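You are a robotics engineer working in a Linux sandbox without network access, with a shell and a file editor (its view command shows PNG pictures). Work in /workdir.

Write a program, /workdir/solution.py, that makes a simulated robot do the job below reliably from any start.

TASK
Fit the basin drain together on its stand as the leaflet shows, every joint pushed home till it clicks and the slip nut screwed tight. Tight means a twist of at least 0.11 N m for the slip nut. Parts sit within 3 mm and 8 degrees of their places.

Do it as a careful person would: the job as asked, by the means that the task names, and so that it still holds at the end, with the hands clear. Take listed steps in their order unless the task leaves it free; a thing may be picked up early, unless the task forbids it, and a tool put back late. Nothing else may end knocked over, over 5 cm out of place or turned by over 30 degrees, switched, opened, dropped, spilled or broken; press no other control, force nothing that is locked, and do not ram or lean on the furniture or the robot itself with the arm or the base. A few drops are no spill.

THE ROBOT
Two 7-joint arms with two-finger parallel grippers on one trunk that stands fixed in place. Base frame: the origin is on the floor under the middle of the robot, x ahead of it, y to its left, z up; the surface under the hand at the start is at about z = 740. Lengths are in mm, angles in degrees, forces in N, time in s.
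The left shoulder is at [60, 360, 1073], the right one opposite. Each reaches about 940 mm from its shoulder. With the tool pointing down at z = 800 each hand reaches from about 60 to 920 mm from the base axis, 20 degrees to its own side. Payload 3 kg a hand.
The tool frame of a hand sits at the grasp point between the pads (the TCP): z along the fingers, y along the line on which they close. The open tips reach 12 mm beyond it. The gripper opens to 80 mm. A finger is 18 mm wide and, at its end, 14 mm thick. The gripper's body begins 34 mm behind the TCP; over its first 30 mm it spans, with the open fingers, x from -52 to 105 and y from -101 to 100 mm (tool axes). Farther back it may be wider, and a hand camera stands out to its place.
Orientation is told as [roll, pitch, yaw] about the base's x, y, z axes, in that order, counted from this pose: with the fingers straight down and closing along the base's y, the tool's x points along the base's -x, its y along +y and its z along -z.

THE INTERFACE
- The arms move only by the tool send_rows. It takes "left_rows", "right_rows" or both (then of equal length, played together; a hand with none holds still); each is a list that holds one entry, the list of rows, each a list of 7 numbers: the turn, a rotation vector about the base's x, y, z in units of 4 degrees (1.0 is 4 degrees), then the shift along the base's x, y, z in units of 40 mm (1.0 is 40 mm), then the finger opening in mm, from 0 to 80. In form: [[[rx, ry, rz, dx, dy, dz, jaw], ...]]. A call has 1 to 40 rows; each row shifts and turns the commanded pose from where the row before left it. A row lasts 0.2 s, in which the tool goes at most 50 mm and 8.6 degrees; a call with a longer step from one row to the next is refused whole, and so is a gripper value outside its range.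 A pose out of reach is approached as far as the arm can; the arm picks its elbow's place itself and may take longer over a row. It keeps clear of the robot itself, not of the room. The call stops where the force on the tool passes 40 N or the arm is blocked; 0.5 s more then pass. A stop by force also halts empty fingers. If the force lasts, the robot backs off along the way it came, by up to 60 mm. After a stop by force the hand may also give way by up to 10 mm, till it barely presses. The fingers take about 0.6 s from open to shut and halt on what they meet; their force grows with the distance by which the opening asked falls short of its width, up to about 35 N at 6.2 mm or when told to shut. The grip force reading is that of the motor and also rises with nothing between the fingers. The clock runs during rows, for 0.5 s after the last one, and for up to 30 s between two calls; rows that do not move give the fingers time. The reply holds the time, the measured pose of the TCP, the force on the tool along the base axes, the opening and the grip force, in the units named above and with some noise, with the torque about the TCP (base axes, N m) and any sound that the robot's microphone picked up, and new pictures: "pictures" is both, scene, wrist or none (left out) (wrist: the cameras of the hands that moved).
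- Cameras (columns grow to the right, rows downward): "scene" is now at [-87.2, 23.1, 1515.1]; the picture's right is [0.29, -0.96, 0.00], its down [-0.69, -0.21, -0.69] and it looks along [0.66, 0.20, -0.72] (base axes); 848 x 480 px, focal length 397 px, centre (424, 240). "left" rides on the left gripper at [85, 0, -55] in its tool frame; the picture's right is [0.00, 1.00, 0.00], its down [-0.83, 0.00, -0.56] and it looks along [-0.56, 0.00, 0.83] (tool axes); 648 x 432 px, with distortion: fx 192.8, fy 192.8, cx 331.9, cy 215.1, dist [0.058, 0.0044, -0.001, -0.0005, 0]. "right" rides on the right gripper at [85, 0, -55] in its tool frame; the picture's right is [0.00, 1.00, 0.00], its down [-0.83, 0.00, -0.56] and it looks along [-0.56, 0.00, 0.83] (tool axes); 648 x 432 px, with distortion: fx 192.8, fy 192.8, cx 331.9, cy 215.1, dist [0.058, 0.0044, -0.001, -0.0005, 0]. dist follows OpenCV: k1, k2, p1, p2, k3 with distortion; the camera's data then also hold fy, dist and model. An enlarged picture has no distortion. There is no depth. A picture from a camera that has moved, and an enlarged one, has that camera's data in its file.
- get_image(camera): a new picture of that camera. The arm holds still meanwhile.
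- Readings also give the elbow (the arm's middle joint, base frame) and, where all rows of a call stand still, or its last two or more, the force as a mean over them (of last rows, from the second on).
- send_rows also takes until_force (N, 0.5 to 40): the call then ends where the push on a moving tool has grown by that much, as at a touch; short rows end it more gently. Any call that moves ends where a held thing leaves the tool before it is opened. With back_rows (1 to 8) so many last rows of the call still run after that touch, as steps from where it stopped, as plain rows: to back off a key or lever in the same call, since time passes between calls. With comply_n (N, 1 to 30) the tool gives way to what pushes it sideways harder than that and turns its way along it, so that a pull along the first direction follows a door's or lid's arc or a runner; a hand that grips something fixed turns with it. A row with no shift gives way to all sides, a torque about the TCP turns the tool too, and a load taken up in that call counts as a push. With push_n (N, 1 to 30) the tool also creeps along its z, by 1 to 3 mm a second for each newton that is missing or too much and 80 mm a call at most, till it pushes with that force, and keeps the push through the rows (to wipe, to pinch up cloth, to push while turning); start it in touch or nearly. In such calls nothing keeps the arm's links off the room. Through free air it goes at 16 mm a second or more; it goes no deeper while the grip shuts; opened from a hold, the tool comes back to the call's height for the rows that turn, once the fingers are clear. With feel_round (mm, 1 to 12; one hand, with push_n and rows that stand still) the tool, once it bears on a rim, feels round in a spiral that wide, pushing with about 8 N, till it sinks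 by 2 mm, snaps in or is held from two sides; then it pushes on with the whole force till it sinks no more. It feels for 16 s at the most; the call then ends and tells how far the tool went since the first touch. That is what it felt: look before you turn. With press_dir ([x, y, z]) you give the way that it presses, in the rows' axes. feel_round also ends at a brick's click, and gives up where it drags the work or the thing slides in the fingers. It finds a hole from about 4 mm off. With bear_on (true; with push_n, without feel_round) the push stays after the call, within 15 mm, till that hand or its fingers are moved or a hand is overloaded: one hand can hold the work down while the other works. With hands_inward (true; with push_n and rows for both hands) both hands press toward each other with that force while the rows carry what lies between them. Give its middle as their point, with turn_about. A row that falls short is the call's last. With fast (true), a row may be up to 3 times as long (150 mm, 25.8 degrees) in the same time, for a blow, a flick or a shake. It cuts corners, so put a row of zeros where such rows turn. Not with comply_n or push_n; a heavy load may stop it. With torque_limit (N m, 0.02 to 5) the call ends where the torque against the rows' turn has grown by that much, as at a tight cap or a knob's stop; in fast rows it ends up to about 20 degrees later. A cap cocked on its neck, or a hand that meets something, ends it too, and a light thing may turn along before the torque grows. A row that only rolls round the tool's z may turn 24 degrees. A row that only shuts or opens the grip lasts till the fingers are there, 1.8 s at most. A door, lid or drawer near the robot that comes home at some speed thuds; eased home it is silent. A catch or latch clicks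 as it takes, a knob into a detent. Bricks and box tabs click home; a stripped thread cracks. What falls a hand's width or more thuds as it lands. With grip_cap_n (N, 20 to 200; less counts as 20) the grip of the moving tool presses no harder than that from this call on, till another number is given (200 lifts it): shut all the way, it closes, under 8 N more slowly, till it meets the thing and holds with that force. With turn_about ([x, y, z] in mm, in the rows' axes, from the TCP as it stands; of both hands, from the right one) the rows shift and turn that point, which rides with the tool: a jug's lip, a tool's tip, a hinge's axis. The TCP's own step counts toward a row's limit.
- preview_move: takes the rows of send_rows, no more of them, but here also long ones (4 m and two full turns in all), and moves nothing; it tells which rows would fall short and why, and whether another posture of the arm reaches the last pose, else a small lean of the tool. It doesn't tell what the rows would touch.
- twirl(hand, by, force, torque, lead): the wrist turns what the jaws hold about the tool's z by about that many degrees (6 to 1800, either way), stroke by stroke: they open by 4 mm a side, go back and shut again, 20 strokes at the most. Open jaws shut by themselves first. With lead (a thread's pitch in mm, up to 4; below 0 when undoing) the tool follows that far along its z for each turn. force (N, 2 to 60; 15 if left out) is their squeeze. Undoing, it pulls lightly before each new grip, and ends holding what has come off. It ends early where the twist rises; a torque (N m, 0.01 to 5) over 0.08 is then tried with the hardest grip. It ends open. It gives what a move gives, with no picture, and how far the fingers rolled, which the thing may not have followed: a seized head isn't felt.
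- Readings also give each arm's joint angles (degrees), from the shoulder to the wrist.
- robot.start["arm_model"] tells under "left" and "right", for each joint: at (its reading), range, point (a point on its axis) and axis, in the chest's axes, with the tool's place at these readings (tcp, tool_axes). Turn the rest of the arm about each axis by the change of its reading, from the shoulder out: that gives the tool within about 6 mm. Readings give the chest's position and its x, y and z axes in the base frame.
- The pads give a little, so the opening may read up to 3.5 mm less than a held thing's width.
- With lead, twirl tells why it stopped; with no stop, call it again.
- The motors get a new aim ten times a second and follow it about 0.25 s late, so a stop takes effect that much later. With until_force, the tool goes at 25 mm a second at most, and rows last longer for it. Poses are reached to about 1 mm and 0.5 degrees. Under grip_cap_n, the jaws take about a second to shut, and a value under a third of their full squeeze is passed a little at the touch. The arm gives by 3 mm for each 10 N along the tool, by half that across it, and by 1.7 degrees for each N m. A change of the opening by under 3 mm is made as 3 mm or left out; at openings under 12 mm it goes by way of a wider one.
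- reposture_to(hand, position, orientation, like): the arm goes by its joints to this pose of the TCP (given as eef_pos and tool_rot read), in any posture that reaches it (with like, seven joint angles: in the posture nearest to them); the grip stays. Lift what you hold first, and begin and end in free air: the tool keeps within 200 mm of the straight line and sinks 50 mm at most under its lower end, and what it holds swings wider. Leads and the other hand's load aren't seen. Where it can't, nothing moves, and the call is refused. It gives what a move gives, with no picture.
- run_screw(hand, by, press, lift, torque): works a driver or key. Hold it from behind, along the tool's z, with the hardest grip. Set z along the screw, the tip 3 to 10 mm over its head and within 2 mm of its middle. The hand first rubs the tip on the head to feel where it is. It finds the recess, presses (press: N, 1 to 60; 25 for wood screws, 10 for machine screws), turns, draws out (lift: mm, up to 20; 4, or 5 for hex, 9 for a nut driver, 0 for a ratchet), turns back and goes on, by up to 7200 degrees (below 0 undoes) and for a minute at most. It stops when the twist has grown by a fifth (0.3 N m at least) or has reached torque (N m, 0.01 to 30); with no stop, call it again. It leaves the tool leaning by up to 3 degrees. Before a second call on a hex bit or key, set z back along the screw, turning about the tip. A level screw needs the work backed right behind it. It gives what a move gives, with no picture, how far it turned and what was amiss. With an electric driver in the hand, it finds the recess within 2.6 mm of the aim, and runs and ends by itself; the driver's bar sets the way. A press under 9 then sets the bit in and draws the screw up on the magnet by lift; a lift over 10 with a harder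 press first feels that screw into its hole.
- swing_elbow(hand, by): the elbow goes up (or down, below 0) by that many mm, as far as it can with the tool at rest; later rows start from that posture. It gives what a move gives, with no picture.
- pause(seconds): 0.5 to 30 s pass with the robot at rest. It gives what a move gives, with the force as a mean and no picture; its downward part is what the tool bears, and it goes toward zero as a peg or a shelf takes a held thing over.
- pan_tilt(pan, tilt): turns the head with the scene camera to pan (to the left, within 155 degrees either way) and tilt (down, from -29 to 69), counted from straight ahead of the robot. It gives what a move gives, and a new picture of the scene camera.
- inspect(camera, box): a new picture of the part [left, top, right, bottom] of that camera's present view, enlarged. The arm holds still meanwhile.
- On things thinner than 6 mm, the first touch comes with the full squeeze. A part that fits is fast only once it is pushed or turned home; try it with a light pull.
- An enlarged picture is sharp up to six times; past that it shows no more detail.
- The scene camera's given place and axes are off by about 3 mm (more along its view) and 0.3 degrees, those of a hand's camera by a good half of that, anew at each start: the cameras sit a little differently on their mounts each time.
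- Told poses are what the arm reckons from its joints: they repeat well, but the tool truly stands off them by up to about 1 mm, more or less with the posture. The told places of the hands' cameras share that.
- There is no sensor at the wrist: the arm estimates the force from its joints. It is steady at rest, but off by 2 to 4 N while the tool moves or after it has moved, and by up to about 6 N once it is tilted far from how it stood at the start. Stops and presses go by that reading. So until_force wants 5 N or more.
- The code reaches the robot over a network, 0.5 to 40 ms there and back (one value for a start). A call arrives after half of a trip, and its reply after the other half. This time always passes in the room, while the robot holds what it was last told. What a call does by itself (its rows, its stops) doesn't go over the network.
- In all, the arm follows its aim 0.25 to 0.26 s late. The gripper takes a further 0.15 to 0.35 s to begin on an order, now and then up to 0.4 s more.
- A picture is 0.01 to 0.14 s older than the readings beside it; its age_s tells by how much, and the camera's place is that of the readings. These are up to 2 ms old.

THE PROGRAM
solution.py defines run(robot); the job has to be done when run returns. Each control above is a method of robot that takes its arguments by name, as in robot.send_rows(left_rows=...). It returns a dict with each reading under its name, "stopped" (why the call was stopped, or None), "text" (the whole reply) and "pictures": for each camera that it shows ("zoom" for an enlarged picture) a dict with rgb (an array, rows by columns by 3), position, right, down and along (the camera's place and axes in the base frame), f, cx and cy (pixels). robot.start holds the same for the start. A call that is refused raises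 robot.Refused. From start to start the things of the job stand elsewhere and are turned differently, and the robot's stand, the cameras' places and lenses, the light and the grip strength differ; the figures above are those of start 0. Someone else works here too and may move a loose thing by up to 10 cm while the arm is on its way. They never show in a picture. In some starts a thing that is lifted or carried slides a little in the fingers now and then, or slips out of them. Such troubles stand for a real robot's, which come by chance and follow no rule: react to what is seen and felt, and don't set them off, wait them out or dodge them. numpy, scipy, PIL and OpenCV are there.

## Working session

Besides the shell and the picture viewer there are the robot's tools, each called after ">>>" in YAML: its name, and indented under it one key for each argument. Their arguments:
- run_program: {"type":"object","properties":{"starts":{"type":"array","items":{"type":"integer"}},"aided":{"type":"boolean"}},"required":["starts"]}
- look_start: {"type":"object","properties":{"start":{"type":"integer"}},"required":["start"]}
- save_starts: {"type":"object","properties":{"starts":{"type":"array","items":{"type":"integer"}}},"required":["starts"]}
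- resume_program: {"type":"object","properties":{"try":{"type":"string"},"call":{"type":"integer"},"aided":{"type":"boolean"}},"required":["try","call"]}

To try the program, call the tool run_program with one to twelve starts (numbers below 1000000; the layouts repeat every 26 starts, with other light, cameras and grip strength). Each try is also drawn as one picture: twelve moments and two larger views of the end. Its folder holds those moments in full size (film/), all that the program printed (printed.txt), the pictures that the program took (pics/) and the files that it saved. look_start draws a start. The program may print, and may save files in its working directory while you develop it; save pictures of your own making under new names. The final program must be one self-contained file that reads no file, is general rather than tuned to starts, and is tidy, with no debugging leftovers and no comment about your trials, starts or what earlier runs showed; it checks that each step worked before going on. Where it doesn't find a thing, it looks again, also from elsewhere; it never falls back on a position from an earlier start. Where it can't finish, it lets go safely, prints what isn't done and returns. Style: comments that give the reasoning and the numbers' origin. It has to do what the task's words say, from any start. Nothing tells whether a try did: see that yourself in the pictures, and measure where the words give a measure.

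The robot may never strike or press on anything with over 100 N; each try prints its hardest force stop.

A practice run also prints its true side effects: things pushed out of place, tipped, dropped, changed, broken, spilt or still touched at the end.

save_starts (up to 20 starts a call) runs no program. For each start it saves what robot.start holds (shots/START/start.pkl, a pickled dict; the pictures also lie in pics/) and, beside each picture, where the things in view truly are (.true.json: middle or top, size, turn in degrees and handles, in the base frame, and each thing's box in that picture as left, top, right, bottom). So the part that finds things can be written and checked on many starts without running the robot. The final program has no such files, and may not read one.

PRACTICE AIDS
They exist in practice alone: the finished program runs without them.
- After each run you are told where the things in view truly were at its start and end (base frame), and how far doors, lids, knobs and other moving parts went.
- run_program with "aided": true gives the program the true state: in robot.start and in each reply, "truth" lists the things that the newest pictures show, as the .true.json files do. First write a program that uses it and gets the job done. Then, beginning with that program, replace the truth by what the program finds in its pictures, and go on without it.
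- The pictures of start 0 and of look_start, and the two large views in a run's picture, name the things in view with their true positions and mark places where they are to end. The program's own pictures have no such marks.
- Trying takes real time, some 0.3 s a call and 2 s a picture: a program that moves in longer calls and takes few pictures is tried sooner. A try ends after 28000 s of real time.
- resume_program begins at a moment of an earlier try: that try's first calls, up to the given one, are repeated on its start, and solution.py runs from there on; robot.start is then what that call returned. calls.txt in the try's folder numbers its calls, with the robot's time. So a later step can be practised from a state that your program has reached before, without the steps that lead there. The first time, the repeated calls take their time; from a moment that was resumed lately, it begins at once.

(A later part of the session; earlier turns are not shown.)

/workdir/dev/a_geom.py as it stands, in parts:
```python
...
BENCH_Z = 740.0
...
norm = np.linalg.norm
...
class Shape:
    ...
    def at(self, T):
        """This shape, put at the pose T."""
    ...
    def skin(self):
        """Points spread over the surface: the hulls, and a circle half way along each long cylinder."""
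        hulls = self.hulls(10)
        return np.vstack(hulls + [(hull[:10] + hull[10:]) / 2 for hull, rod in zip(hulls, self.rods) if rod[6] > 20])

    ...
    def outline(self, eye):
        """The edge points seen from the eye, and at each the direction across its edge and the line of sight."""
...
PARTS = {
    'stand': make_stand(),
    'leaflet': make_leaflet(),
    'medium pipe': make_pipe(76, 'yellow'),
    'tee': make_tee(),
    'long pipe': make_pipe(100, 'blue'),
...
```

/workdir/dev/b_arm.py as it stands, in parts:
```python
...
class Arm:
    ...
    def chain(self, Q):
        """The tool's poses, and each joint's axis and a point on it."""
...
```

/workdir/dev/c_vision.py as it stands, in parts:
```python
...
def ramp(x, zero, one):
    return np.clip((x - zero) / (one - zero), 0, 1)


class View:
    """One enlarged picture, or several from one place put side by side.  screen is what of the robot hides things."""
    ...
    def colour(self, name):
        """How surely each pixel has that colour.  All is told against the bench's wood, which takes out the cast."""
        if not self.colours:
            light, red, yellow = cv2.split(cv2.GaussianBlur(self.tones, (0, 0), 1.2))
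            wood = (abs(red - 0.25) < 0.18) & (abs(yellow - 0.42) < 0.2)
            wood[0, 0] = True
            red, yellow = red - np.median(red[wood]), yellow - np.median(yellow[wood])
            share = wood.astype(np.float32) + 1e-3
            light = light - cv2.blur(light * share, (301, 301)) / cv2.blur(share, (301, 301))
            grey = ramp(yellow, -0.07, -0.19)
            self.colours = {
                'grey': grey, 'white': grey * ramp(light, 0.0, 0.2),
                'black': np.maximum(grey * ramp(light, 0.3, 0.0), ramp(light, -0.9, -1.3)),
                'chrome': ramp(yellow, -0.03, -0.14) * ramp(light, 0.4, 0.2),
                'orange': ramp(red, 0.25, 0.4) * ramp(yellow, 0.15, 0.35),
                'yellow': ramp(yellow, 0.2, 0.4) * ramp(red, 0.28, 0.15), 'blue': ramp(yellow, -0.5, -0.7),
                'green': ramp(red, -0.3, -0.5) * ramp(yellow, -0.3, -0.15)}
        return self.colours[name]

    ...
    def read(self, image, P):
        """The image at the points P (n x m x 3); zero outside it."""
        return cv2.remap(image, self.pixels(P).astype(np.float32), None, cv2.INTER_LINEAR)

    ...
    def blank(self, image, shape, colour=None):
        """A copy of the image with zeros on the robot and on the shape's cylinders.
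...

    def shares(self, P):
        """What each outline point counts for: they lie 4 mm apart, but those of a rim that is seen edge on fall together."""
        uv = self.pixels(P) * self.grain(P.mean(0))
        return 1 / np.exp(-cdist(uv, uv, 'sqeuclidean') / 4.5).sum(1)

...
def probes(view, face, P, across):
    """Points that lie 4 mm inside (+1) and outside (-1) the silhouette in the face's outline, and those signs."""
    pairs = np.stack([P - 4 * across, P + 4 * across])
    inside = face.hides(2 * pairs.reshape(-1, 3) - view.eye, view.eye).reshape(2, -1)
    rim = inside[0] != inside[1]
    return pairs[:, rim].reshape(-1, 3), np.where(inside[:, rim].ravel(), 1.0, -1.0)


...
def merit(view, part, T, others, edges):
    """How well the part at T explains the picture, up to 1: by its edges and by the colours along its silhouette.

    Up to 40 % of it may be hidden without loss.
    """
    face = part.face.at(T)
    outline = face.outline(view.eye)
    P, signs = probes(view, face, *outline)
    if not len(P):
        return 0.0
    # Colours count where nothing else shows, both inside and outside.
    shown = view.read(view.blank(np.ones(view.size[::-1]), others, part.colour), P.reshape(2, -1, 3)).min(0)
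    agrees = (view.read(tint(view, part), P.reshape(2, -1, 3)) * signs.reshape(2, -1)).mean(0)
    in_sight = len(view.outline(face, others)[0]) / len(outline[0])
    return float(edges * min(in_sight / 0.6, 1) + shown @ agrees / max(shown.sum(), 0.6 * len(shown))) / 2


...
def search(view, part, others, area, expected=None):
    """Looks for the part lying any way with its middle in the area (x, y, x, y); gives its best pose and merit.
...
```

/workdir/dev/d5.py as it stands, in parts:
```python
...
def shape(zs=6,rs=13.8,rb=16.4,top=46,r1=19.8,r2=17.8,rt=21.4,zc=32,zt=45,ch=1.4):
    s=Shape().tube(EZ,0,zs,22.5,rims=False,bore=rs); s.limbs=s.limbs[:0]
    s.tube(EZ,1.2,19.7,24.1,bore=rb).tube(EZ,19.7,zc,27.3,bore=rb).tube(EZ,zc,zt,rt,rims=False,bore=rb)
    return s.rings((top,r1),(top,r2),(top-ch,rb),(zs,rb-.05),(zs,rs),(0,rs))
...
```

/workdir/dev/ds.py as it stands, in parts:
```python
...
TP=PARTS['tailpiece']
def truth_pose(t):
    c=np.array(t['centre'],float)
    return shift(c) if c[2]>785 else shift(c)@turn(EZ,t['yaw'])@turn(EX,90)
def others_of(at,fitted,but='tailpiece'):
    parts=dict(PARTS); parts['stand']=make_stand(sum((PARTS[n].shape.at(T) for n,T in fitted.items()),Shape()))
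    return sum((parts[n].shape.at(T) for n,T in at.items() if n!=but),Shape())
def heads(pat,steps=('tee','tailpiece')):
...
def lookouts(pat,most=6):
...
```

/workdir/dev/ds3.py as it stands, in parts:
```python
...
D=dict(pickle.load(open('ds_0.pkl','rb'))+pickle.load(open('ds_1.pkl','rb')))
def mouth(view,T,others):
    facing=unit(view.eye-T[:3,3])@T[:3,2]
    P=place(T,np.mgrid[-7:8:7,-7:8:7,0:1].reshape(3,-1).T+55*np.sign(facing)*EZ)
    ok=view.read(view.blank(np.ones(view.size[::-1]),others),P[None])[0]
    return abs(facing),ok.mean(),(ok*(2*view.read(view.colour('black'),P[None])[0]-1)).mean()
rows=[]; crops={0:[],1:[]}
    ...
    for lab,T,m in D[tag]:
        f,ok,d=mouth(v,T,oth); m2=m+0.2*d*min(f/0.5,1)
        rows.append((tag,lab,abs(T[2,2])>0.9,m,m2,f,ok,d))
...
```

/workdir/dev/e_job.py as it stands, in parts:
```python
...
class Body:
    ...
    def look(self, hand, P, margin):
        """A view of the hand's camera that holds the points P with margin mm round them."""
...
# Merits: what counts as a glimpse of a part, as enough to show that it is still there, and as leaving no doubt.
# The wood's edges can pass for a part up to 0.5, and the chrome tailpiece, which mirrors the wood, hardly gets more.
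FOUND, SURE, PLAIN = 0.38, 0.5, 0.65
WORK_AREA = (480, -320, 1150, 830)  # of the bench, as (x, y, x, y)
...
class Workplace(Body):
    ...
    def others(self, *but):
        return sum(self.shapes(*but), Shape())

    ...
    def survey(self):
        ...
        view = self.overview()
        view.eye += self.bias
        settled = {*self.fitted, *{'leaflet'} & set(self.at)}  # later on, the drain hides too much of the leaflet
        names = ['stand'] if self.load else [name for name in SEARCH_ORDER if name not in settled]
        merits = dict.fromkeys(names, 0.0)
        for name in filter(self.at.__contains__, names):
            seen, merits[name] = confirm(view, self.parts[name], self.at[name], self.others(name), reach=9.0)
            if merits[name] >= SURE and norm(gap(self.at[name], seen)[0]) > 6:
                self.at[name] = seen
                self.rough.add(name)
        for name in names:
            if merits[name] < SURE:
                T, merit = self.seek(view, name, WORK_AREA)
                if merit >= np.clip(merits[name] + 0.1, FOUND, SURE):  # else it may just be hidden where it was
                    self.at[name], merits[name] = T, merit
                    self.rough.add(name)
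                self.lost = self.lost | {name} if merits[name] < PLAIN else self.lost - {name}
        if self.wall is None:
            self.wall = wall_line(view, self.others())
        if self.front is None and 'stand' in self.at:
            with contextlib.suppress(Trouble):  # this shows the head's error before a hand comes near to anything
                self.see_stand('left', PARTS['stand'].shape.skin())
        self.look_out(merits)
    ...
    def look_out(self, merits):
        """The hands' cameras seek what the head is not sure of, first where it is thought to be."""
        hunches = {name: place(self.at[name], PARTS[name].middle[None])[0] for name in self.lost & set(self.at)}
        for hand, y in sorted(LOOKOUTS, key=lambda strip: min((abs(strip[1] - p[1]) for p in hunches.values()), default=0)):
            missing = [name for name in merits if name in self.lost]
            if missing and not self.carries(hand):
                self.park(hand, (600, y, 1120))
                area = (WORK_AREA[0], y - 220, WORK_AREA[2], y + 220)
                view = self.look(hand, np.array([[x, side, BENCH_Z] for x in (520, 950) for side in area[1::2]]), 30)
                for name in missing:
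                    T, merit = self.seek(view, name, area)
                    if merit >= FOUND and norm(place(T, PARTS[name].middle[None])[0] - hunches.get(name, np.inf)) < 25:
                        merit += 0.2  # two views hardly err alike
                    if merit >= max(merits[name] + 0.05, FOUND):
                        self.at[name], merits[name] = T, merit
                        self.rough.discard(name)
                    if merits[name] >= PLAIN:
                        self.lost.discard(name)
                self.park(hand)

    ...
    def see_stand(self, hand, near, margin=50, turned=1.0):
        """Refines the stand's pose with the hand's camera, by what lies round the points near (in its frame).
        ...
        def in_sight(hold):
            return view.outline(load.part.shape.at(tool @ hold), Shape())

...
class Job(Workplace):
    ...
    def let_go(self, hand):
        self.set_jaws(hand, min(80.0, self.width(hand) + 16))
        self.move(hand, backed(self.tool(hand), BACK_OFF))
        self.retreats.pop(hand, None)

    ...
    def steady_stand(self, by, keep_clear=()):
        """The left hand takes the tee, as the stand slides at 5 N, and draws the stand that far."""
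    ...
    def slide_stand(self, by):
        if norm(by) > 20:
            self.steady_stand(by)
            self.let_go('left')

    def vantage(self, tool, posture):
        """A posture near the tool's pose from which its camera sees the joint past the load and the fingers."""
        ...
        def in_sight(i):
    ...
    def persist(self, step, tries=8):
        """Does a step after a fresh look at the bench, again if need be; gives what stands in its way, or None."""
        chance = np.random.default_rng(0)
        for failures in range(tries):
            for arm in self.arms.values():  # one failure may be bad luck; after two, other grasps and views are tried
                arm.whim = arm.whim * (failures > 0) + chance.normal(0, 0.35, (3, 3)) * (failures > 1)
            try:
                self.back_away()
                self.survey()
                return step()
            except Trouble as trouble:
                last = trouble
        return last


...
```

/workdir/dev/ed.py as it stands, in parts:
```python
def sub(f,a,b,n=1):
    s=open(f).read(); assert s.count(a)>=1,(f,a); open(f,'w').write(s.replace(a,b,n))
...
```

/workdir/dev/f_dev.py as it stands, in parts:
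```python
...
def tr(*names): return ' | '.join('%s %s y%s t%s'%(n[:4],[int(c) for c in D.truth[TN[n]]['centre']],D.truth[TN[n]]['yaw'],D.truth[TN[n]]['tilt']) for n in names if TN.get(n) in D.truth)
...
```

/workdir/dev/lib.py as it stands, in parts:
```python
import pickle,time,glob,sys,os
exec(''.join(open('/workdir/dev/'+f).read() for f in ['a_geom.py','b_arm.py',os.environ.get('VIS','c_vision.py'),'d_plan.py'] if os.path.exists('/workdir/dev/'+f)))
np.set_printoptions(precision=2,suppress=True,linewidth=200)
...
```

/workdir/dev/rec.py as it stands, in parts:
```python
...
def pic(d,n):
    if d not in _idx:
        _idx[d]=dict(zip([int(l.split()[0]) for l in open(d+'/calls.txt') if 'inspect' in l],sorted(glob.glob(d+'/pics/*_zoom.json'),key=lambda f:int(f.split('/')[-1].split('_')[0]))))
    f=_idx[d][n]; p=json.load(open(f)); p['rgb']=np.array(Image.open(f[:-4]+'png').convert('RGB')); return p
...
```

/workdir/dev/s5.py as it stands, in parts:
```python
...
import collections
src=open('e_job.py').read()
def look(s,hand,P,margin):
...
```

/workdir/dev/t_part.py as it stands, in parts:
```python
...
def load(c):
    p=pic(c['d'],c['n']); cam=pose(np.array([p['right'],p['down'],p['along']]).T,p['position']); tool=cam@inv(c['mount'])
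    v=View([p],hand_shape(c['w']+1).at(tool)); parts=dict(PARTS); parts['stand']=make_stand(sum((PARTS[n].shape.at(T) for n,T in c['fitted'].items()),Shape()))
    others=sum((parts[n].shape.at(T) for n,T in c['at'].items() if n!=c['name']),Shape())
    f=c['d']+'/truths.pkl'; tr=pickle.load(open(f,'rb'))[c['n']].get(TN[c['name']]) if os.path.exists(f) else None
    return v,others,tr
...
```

View /workdir/dev/m.png

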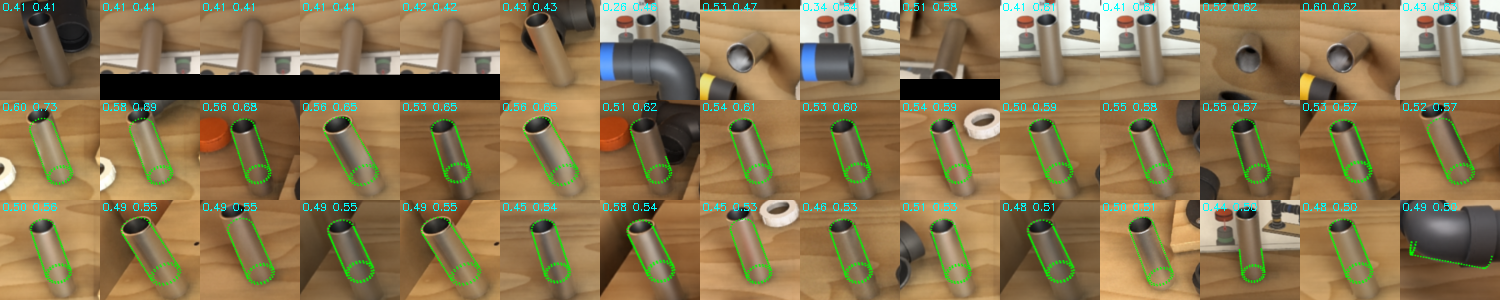

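```bash
cd /workdir/dev; python3 - <<'E'
import re
s=open('ds3.py').read()
s=s.replace("(ok*(2*view.read(view.colour('black'),P[None])[0]-1)).mean()","(ok*view.read(dark(view),P[None])[0]).mean()")
s=s.replace("def mouth(","""def dark(view):
    light, red, yellow = cv2.split(cv2.GaussianBlur(view.tones, (0, 0), 1.2))
    wood = (abs(red - 0.25) < 0.18) & (abs(yellow - 0.42) < 0.2)
    share = wood.astype(np.float32) + 1e-3
    light = light - cv2.blur(light * share, (301, 301)) / cv2.blur(share, (301, 301))
    return ramp(light,-0.4,-0.8)
def mouth(""")
s=s.replace("m2=m+0.2*d*min(f/0.5,1)","m2=m*(1+0.4*d)")
open('ds3.py','w').write(s)
E
python3 ds3.py; grep -n "search tail\|=====\|TROUBLE" ../runs/031_start120/log.txt | tail -22 | tr -s ' ' | cut -c1-120
```

```text
H true up 80 m2 [0.33 0.51 0.74 0.91 0.97] dark [0.   0.37 0.69 0.92 0.95]
H false up 13 m2 [0.21 0.24 0.27 0.37 0.39] dark [0.   0.   0.63 0.83 0.88]
H false lying 212 m2 [0.2  0.21 0.32 0.53 0.6 ] dark [0.   0.   0.   0.06 0.71]
L true up 20 m2 [0.41 0.41 0.62 0.79 0.86] dark [0.   0.   0.22 0.93 1.  ]
L false up 12 m2 [0.2  0.2  0.22 0.25 0.27] dark [0. 0. 0. 0. 0.]
L false lying 96 m2 [0.2  0.22 0.31 0.46 0.59] dark [0. 0. 0. 1. 1.]
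1:===== medium pipe call 0 cpu 0
15:search tailpiece v006 m0.59 [879.6 612.6 794.9] err[-8.4 -3.4 -0.1] 3.0s
46:===== tee call 31 cpu 26
103:===== long pipe call 82 cpu 37
148:===== trap call 122 cpu 42
270:===== adapter call 238 cpu 62
320:===== tailpiece call 283 cpu 69
329:search tailpiece v291 m0.45 [889. 616. 795.3] err[1. 0. 0.3] 0.2s
439:TROUBLE 398 the tailpiece found no way in
556:TROUBLE 513 the tailpiece found no way in
579:===== slip nut call 533 cpu 83
595:TROUBLE 547 the part slipped out of the fingers
625:===== tighten call 571 cpu 92
789:===== short pipe call 708 cpu 100
845:===== cap call 759 cpu 106
880:===== end call 789 cpu 112
```

View /workdir/dev/m.png

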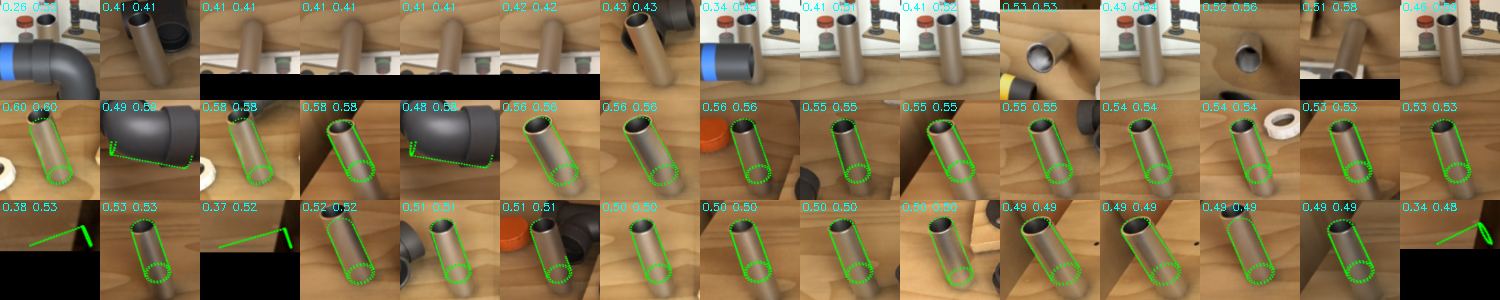

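```bash
cd /workdir/dev; mkdir -p bak2; cp a_geom.py b_arm.py c_vision.py d_plan.py e_job.py bak2/; cat ed.py; cat > e1.py <<'E'
from ed import *
sub('c_vision.py',"""                'grey': grey, 'white': grey * ramp(light, 0.0, 0.2),
""","""                'grey': grey, 'white': grey * ramp(light, 0.0, 0.2), 'dark': ramp(light, -0.4, -0.8),
""")
sub('c_vision.py','''    def shares(self, P):
''','''    def in_sight(self, shape, others):
        """The share of the shape's outline that this view shows."""
        return len(self.outline(shape, others)[0]) / len(shape.outline(self.eye)[0])

    def shares(self, P):
''')
sub('c_vision.py','''    """How well the part at T explains the picture, up to 1: by its edges and by the colours along its silhouette.
''','''    """How well the part at T explains the picture, up to about 1: by its edges and by the colours along its silhouette.
''')
sub('c_vision.py','''    outline = face.outline(view.eye)
    P, signs = probes(view, face, *outline)
    if not len(P):
        return 0.0
''','''    P, signs = probes(view, face, *face.outline(view.eye))
    if not len(P):
        return 0.0
''')
sub('c_vision.py','''    in_sight = len(view.outline(face, others)[0]) / len(outline[0])
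    return float(edges * min(in_sight / 0.6, 1) + shown @ agrees / max(shown.sum(), 0.6 * len(shown))) / 2
''','''    worth = (edges * min(view.in_sight(face, others) / 0.6, 1) + shown @ agrees / max(shown.sum(), 0.6 * len(shown))) / 2
    if part.colour == 'chrome' and abs(T[2, 2]) > 0.9:  # where it stands, its foot fades into the wood, but its mouth is dark
        mouth = T[:3, 3] + np.mgrid[-7:8:7, -7:8:7, 55:56].reshape(3, -1).T
        worth *= 1 + 0.5 * view.read(view.blank(view.colour('dark'), others), mouth[None]).mean()
    return float(worth)
''')
sub('e_job.py','''                self.at[name] = seen
                self.rough.add(name)
        for name in names:
''','''                self.at[name] = seen
                self.rough.add(name)
            if view.in_sight(self.parts[name].face.at(self.at[name]), self.others(name)) < 0.6:
                merits[name] = max(merits[name], SURE - 0.05)  # it is taken to be there, till it is surely seen elsewhere
        for name in names:
''')
sub('e_job.py','''                if merit >= np.clip(merits[name] + 0.1, FOUND, SURE):  # else it may just be hidden where it was
''','''                if merit >= np.clip(merits[name] + 0.1, FOUND, SURE):
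''')
sub('e_job.py','''                view = self.look(hand, np.array([[x, side, BENCH_Z] for x in (520, 950) for side in area[1::2]]), 30)
''','''                corners = [[x, side, BENCH_Z] for x in (520, 950) for side in area[1::2]]
                view = self.look(hand, np.array(corners + [[900, y, BENCH_Z + 110]]), 30)  # and the tallest part's top
''')
sub('e_job.py','''            self.steady_stand(by)
            self.let_go('left')
''','''            self.steady_stand(by)
            self.let_go('left')
            self.see_stand('left', PARTS['stand'].shape.skin(), turned=4.0)  # it turns a little as it slides
''')
sub('e_job.py','''# The wood's edges can pass for a part up to 0.5, and the chrome tailpiece, which mirrors the wood, hardly gets more.
''','''# The wood's edges can pass for a part up to 0.5, and the chrome tailpiece, which mirrors the wood, may get no more.
''')
E
python3 e1.py; cat > ds4.py <<'E'
from ds import *
import itertools
def lying():
    d='/workdir/runs/031_start120'; tr=pickle.load(open(d+'/truths.pkl','rb')); ins=[int(l.split()[0]) for l in open(d+'/calls.txt') if 'inspect' in l]
    for n in (533,708):
        st,_,name=pickle.load(open(d+'/state_%d.pkl'%n,'rb')); ns=[k for k in ins if k>n][:2]; v=View([pic(d,k) for k in ns]); v.eye+=st['bias']; st['fitted'].pop('tailpiece')
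        yield 'lying%d H'%n,v,others_of(st['at'],st['fitted']),truth_pose(tr[ns[1]]['chrome tailpiece']),(480,-320,1000,830)
src={'0':lambda:itertools.chain(lying(),heads('031*'),heads('032*'),lookouts('037*'),lookouts('040*',12)),'1':lambda:itertools.chain(heads('035*'),heads('038*'),heads('040*',('tee','long pipe','trap','tailpiece','end')),lookouts('038*'))}[sys.argv[1]]()
good=[]
for tag,v,oth,Tt,area in src:
    T,m=search(v,TP,oth,area); inside=area[1]<Tt[1,3]<area[3]
    ok=T is not None and norm(T[:3,3]-Tt[:3,3])<25
    if ok: good.append(m)
    if (not ok and (inside or m>=0.38)) or (ok and m<0.6) or 'lying' in tag: print(tag,'OK' if ok else 'WRONG' if inside else 'ghost','%.2f'%m,None if T is None else T[:3,3].round(),'sight %.2f'%v.in_sight(TP.shape.at(Tt),oth))
print(len(good),np.percentile(good,[0,5,25,50,100]))
E
export OMP_NUM_THREADS=1; (timeout 560 python3 ds4.py 0 >o1.txt & timeout 560 python3 ds4.py 1 >o2.txt; wait) 2>&1 | tail; cat o1.txt o2.txt
```

```text
def sub(f,a,b,n=1):
    s=open(f).read(); assert s.count(a)>=1,(f,a); open(f,'w').write(s.replace(a,b,n))
def span(f,a,b,new):
    s=open(f).read(); i=s.index(a); j=s.index(b,i+1); open(f,'w').write(s[:i]+new+s[j:])
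lying533 H OK 0.68 [718. -42. 756.] sight 1.00
lying708 H OK 0.66 [724. -39. 756.] sight 1.00
032_start134/42 H OK 0.41 [766. 448. 795.] sight 1.00
037_start117/11 L OK 0.59 [598. 522. 795.] sight 1.00
037_start128/13 L OK 0.53 [572. 449. 795.] sight 1.00
037_start132/11 L OK 0.57 [582. 522. 795.] sight 1.00
040_start159/10 L OK 0.41 [876. 176. 795.] sight 0.57
040_start159/13 L ghost 0.41 [949.  16. 756.] sight 0.60
040_start159/45 L OK 0.41 [876. 176. 795.] sight 0.61
040_start159/407 L WRONG 0.48 [700. 344. 756.] sight 0.57
040_start159/423 L WRONG 0.49 [700. 344. 756.] sight 0.59
51 [0.41 0.47 0.68 0.75 0.97]
035_start144/83 H OK 0.43 [696. 507. 795.] sight 1.00
040_start159/43 H OK 0.55 [872. 172. 795.] sight 1.00
040_start159/126 H OK 0.53 [875. 172. 795.] sight 1.00
040_start159/178 H OK 0.47 [875. 174. 795.] sight 0.84
040_start159/269 H WRONG 0.36 [947.  14. 756.] sight 0.61
040_start159/421 H OK 0.57 [875. 173. 795.] sight 1.00
48 [0.43 0.54 0.67 0.78 1.02]
```

```bash
cd /workdir/dev; python3 - <<'E'
from ed import *
sub('e_job.py',"self.others(name)) < 0.6:\n                merits[name] = max(merits[name], SURE - 0.05)  # it is taken to be there, till it is surely seen elsewhere",
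"self.others(name)) < 0.8:\n                merits[name] = max(merits[name], SURE - 0.05)  # partly hidden, it stays there till surely seen elsewhere")
E
./mkd.sh ../runs/040_start159/state_265.pkl; awk 'length>128' a_geom.py b_arm.py c_vision.py d_plan.py e_job.py
```

```text
(no output)
```

>>> resume_program:
  try: "040_start159"
  call: 265
  aided: true

```text
start 159: the program ran to its end; ended at 1009 s after 255 calls; force stops 0; side effects: none; picture: runs/041_start159/film.png
truly, at the start (base frame, mm): drain stand middle [725.0, 188.0, 763.0], turned -90.0 degrees; chrome tailpiece middle [873.0, 175.0, 795.0], turned -13.0 degrees; medium drain pipe middle [709.0, 479.0, 764.0], turned 172.0 degrees; sanitary tee middle [597.0, 419.0, 768.0], turned -179.0 degrees; long drain pipe middle [604.0, 213.0, 764.0], turned 122.0 degrees; drain trap middle [677.0, -102.0, 769.0], turned 161.0 degrees; trap adapter middle [616.0, 308.0, 763.0], turned -93.0 degrees; slip nut middle [843.0, 405.0, 748.0], turned -107.0 degrees; short drain pipe middle [608.0, 55.0, 769.0], turned -89.0 degrees; test cap middle [724.0, 575.0, 750.0], turned 33.0 degrees
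truly, at the end (base frame, mm): drain stand middle [729.0, 191.0, 763.0], turned -91.0 degrees; chrome tailpiece middle [726.0, 49.0, 910.0], turned -44.0 degrees; medium drain pipe middle [730.0, 293.0, 807.0], turned 89.0 degrees; sanitary tee middle [730.0, 277.0, 882.0], turned -91.0 degrees; long drain pipe middle [728.0, 199.0, 889.0], turned 179.0 degrees; drain trap middle [727.0, 94.0, 839.0], turned 10.0 degrees; trap adapter middle [726.0, 49.0, 872.0], turned -33.0 degrees; slip nut middle [726.0, 49.0, 891.0], turned -76.0 degrees; short drain pipe middle [730.0, 293.0, 948.0], turned -167.0 degrees; test cap middle [730.0, 293.0, 971.0], turned 2.0 degrees
452 the part slipped out of the fingers
```

```bash
cd /workdir/dev; grep -n "=====\|TROUBLE\|search tail\|^plan \|^drag\|^survey" ../runs/041_start159/log.txt | tr -s ' ' | cut -c1-150 | head -40; for s in 155 156 157 158 160 161 162 163 164 165 166; do echo $s $(awk '{print $4}' ../runs/039_start$s/calls.txt | sort | uniq -c | tr -s ' \n' ' '); done; grep -v "send_rows\|inspect\|reposture" ../runs/039_start160/calls.txt | head
```

```text
1:===== tailpiece call 265 cpu 1
4:search tailpiece v269 m0.35 [946.2 14. 756. ] err[ 73.2 -161. -39. ] 3.2s
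6:search tailpiece v271 m0.50 [875.8 175.8 795. ] err[ 2.8 0.8 -0. ] 1.4s
9:search tailpiece v274 m0.37 [950. 15.9 756. ] err[ 77. -159.1 -39. ] 1.3s
12:search tailpiece v277 m0.38 [917.1 329.2 756. ] err[ 44.1 154.2 -39. ] 1.6s
14:survey sho 0.81 cap 0.86 sta 0.63 sli 0.82 tai 0.02 bias [-1.1 -0.7 0. ] wall 729
15:plan tailpiece ('left', 'hold', array([-0.7, -0.2, 27.9]), 'z', array([ 0.2, 0.1, -1. ]), 'q', array([ 15., 55., -1., 63., -8., 50., -145.]), None)
19:search tailpiece v282 m0.64 [873.9 173.1 795.1] err[ 0.9 -1.9 0.1] 0.2s
40:===== slip nut call 299 cpu 13
44:survey sho 0.81 cap 0.85 sta 0.64 sli 0.80 bias [-1.1 -0.7 0. ] wall 729
45:plan slip nut ('left', 'hold', array([-0.2, 0.7, 16.4]), 'z', array([ 0.1, -0.3, -1. ]), 'q', array([ -9., 60., 2., 61., 15., 59., -91.]), None) 0.
68:===== tighten call 323 cpu 16
71:survey sho 0.81 cap 0.86 sta 0.64 bias [-1.9 -1.6 0. ] wall 728
208:===== short pipe call 437 cpu 23
211:survey sho 0.81 cap 0.87 sta 0.64 bias [-1.9 -1.6 0. ] wall 728
212:plan short pipe ('left', 'hold', array([-0., 0., 19.]), 'z', array([-0., -0., -1.]), 'q', array([ 29., 29., 0., 110., 0., 42., 14.]), None) 0.3s
224:TROUBLE 452 the part slipped out of the fingers
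228:survey cap 0.86 sta 0.63 bias [ 0.4 -0.2 0. ] wall 730
229:plan short pipe ('left', 'hold', array([ 0. , 2.9, 16.8]), 'z', array([-0.2, -0.1, -1. ]), 'q', array([ 25., 33., 2., 105., 13., 53., 41.]), None)
265:===== cap call 488 cpu 31
268:survey cap 0.87 sta 0.64 bias [-0.4 0.6 0. ] wall 731
269:plan cap ('left', 'hold', array([-0., -0., 17.]), 'z', array([-0., -0., -1.]), 'q', array([-18., 43., 0., 90., 0., 47., 27.]), None) 0.1s
295:===== end call 514 cpu 35
298:survey sta 0.64 bias [-2.9 -0.4 0. ] wall 730
299:===== end call 518 cpu 36
300:survey sta 0.64 bias [-2.9 -0.4 0. ] wall 730
155 100 inspect 1 pan_tilt 111 reposture_to 295 send_rows
156 86 inspect 1 pan_tilt 86 reposture_to 254 send_rows
157 93 inspect 1 pan_tilt 100 reposture_to 289 send_rows
158 92 inspect 1 pan_tilt 101 reposture_to 283 send_rows
160 96 inspect 1 pan_tilt 108 reposture_to 328 send_rows
161 88 inspect 1 pan_tilt 96 reposture_to 257 send_rows
162 88 inspect 1 pan_tilt 98 reposture_to 309 send_rows
163 89 inspect 1 pan_tilt 95 reposture_to 249 send_rows
164 85 inspect 1 pan_tilt 87 reposture_to 250 send_rows
165 91 inspect 1 pan_tilt 101 reposture_to 274 send_rows
166 94 inspect 1 pan_tilt 110 reposture_to 266 send_rows
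6 6.8 s pan_tilt
```

```bash
cd /workdir/dev; python3 - <<'E'
from ed import *
sub('e_job.py',"""            except Trouble as trouble:
                last = trouble
""","""            except Trouble as trouble:
                print(f'Setback: {trouble}.')
                last = trouble
""")
E
./mk.sh a_geom.py b_arm.py c_vision.py d_plan.py e_job.py; cp ../solution.py final_v2.py; python3 -m py_compile ../solution.py; diff final_v1.py final_v2.py; md5sum ../solution.py; OMP_NUM_THREADS=1 timeout 300 python3 t_kin.py 1 10
```

```text
526c526
<                 'grey': grey, 'white': grey * ramp(light, 0.0, 0.2),
---
>                 'grey': grey, 'white': grey * ramp(light, 0.0, 0.2), 'dark': ramp(light, -0.4, -0.8),
577a578,581
>     def in_sight(self, shape, others):
>         """The share of the shape's outline that this view shows."""
>         return len(self.outline(shape, others)[0]) / len(shape.outline(self.eye)[0])
> 
638c642
<     """How well the part at T explains the picture, up to 1: by its edges and by the colours along its silhouette.
---
>     """How well the part at T explains the picture, up to about 1: by its edges and by the colours along its silhouette.
643,644c647
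<     outline = face.outline(view.eye)
<     P, signs = probes(view, face, *outline)
---
>     P, signs = probes(view, face, *face.outline(view.eye))
650,651c653,657
<     in_sight = len(view.outline(face, others)[0]) / len(outline[0])
<     return float(edges * min(in_sight / 0.6, 1) + shown @ agrees / max(shown.sum(), 0.6 * len(shown))) / 2
---
>     worth = (edges * min(view.in_sight(face, others) / 0.6, 1) + shown @ agrees / max(shown.sum(), 0.6 * len(shown))) / 2
>     if part.colour == 'chrome' and abs(T[2, 2]) > 0.9:  # where it stands, its foot fades into the wood, but its mouth is dark
>         mouth = T[:3, 3] + np.mgrid[-7:8:7, -7:8:7, 55:56].reshape(3, -1).T
>         worth *= 1 + 0.5 * view.read(view.blank(view.colour('dark'), others), mouth[None]).mean()
>     return float(worth)
1315c1321
< # The wood's edges can pass for a part up to 0.5, and the chrome tailpiece, which mirrors the wood, hardly gets more.
---
> # The wood's edges can pass for a part up to 0.5, and the chrome tailpiece, which mirrors the wood, may get no more.
1398a1405,1406
>             if view.in_sight(self.parts[name].face.at(self.at[name]), self.others(name)) < 0.8:
>                 merits[name] = max(merits[name], SURE - 0.05)  # partly hidden, it stays there till surely seen elsewhere
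1402c1410
<                 if merit >= np.clip(merits[name] + 0.1, FOUND, SURE):  # else it may just be hidden where it was
---
>                 if merit >= np.clip(merits[name] + 0.1, FOUND, SURE):
1423c1431,1432
<                 view = self.look(hand, np.array([[x, side, BENCH_Z] for x in (520, 950) for side in area[1::2]]), 30)
---
>                 corners = [[x, side, BENCH_Z] for x in (520, 950) for side in area[1::2]]
>                 view = self.look(hand, np.array(corners + [[900, y, BENCH_Z + 110]]), 30)  # and the tallest part's top
1783a1793
>             self.see_stand('left', PARTS['stand'].shape.skin(), turned=4.0)  # it turns a little as it slides
2017a2028
>                 print(f'Setback: {trouble}.')
655c17f3eacb0b124c392c66755643ac  ../solution.py
1 med:l> med:l tee:l> tee:l lon:r d36 d36 tra:l> tra:r d36 d36 ada:l tai:l sli:l str:l60 sho:l cap:l slid0 256 calls 42s 110MB
10 med:l tee:l> tee:l lon:r tra:NONE tra:NONE tra:NONE tra:NONE drag:('right', [-12.0, -69.0, 0.0]) tra:r d106 d106 ada:l tai:l sli:l str:l60 sho:l cap:l slid0 240 calls 80s 133MB
```

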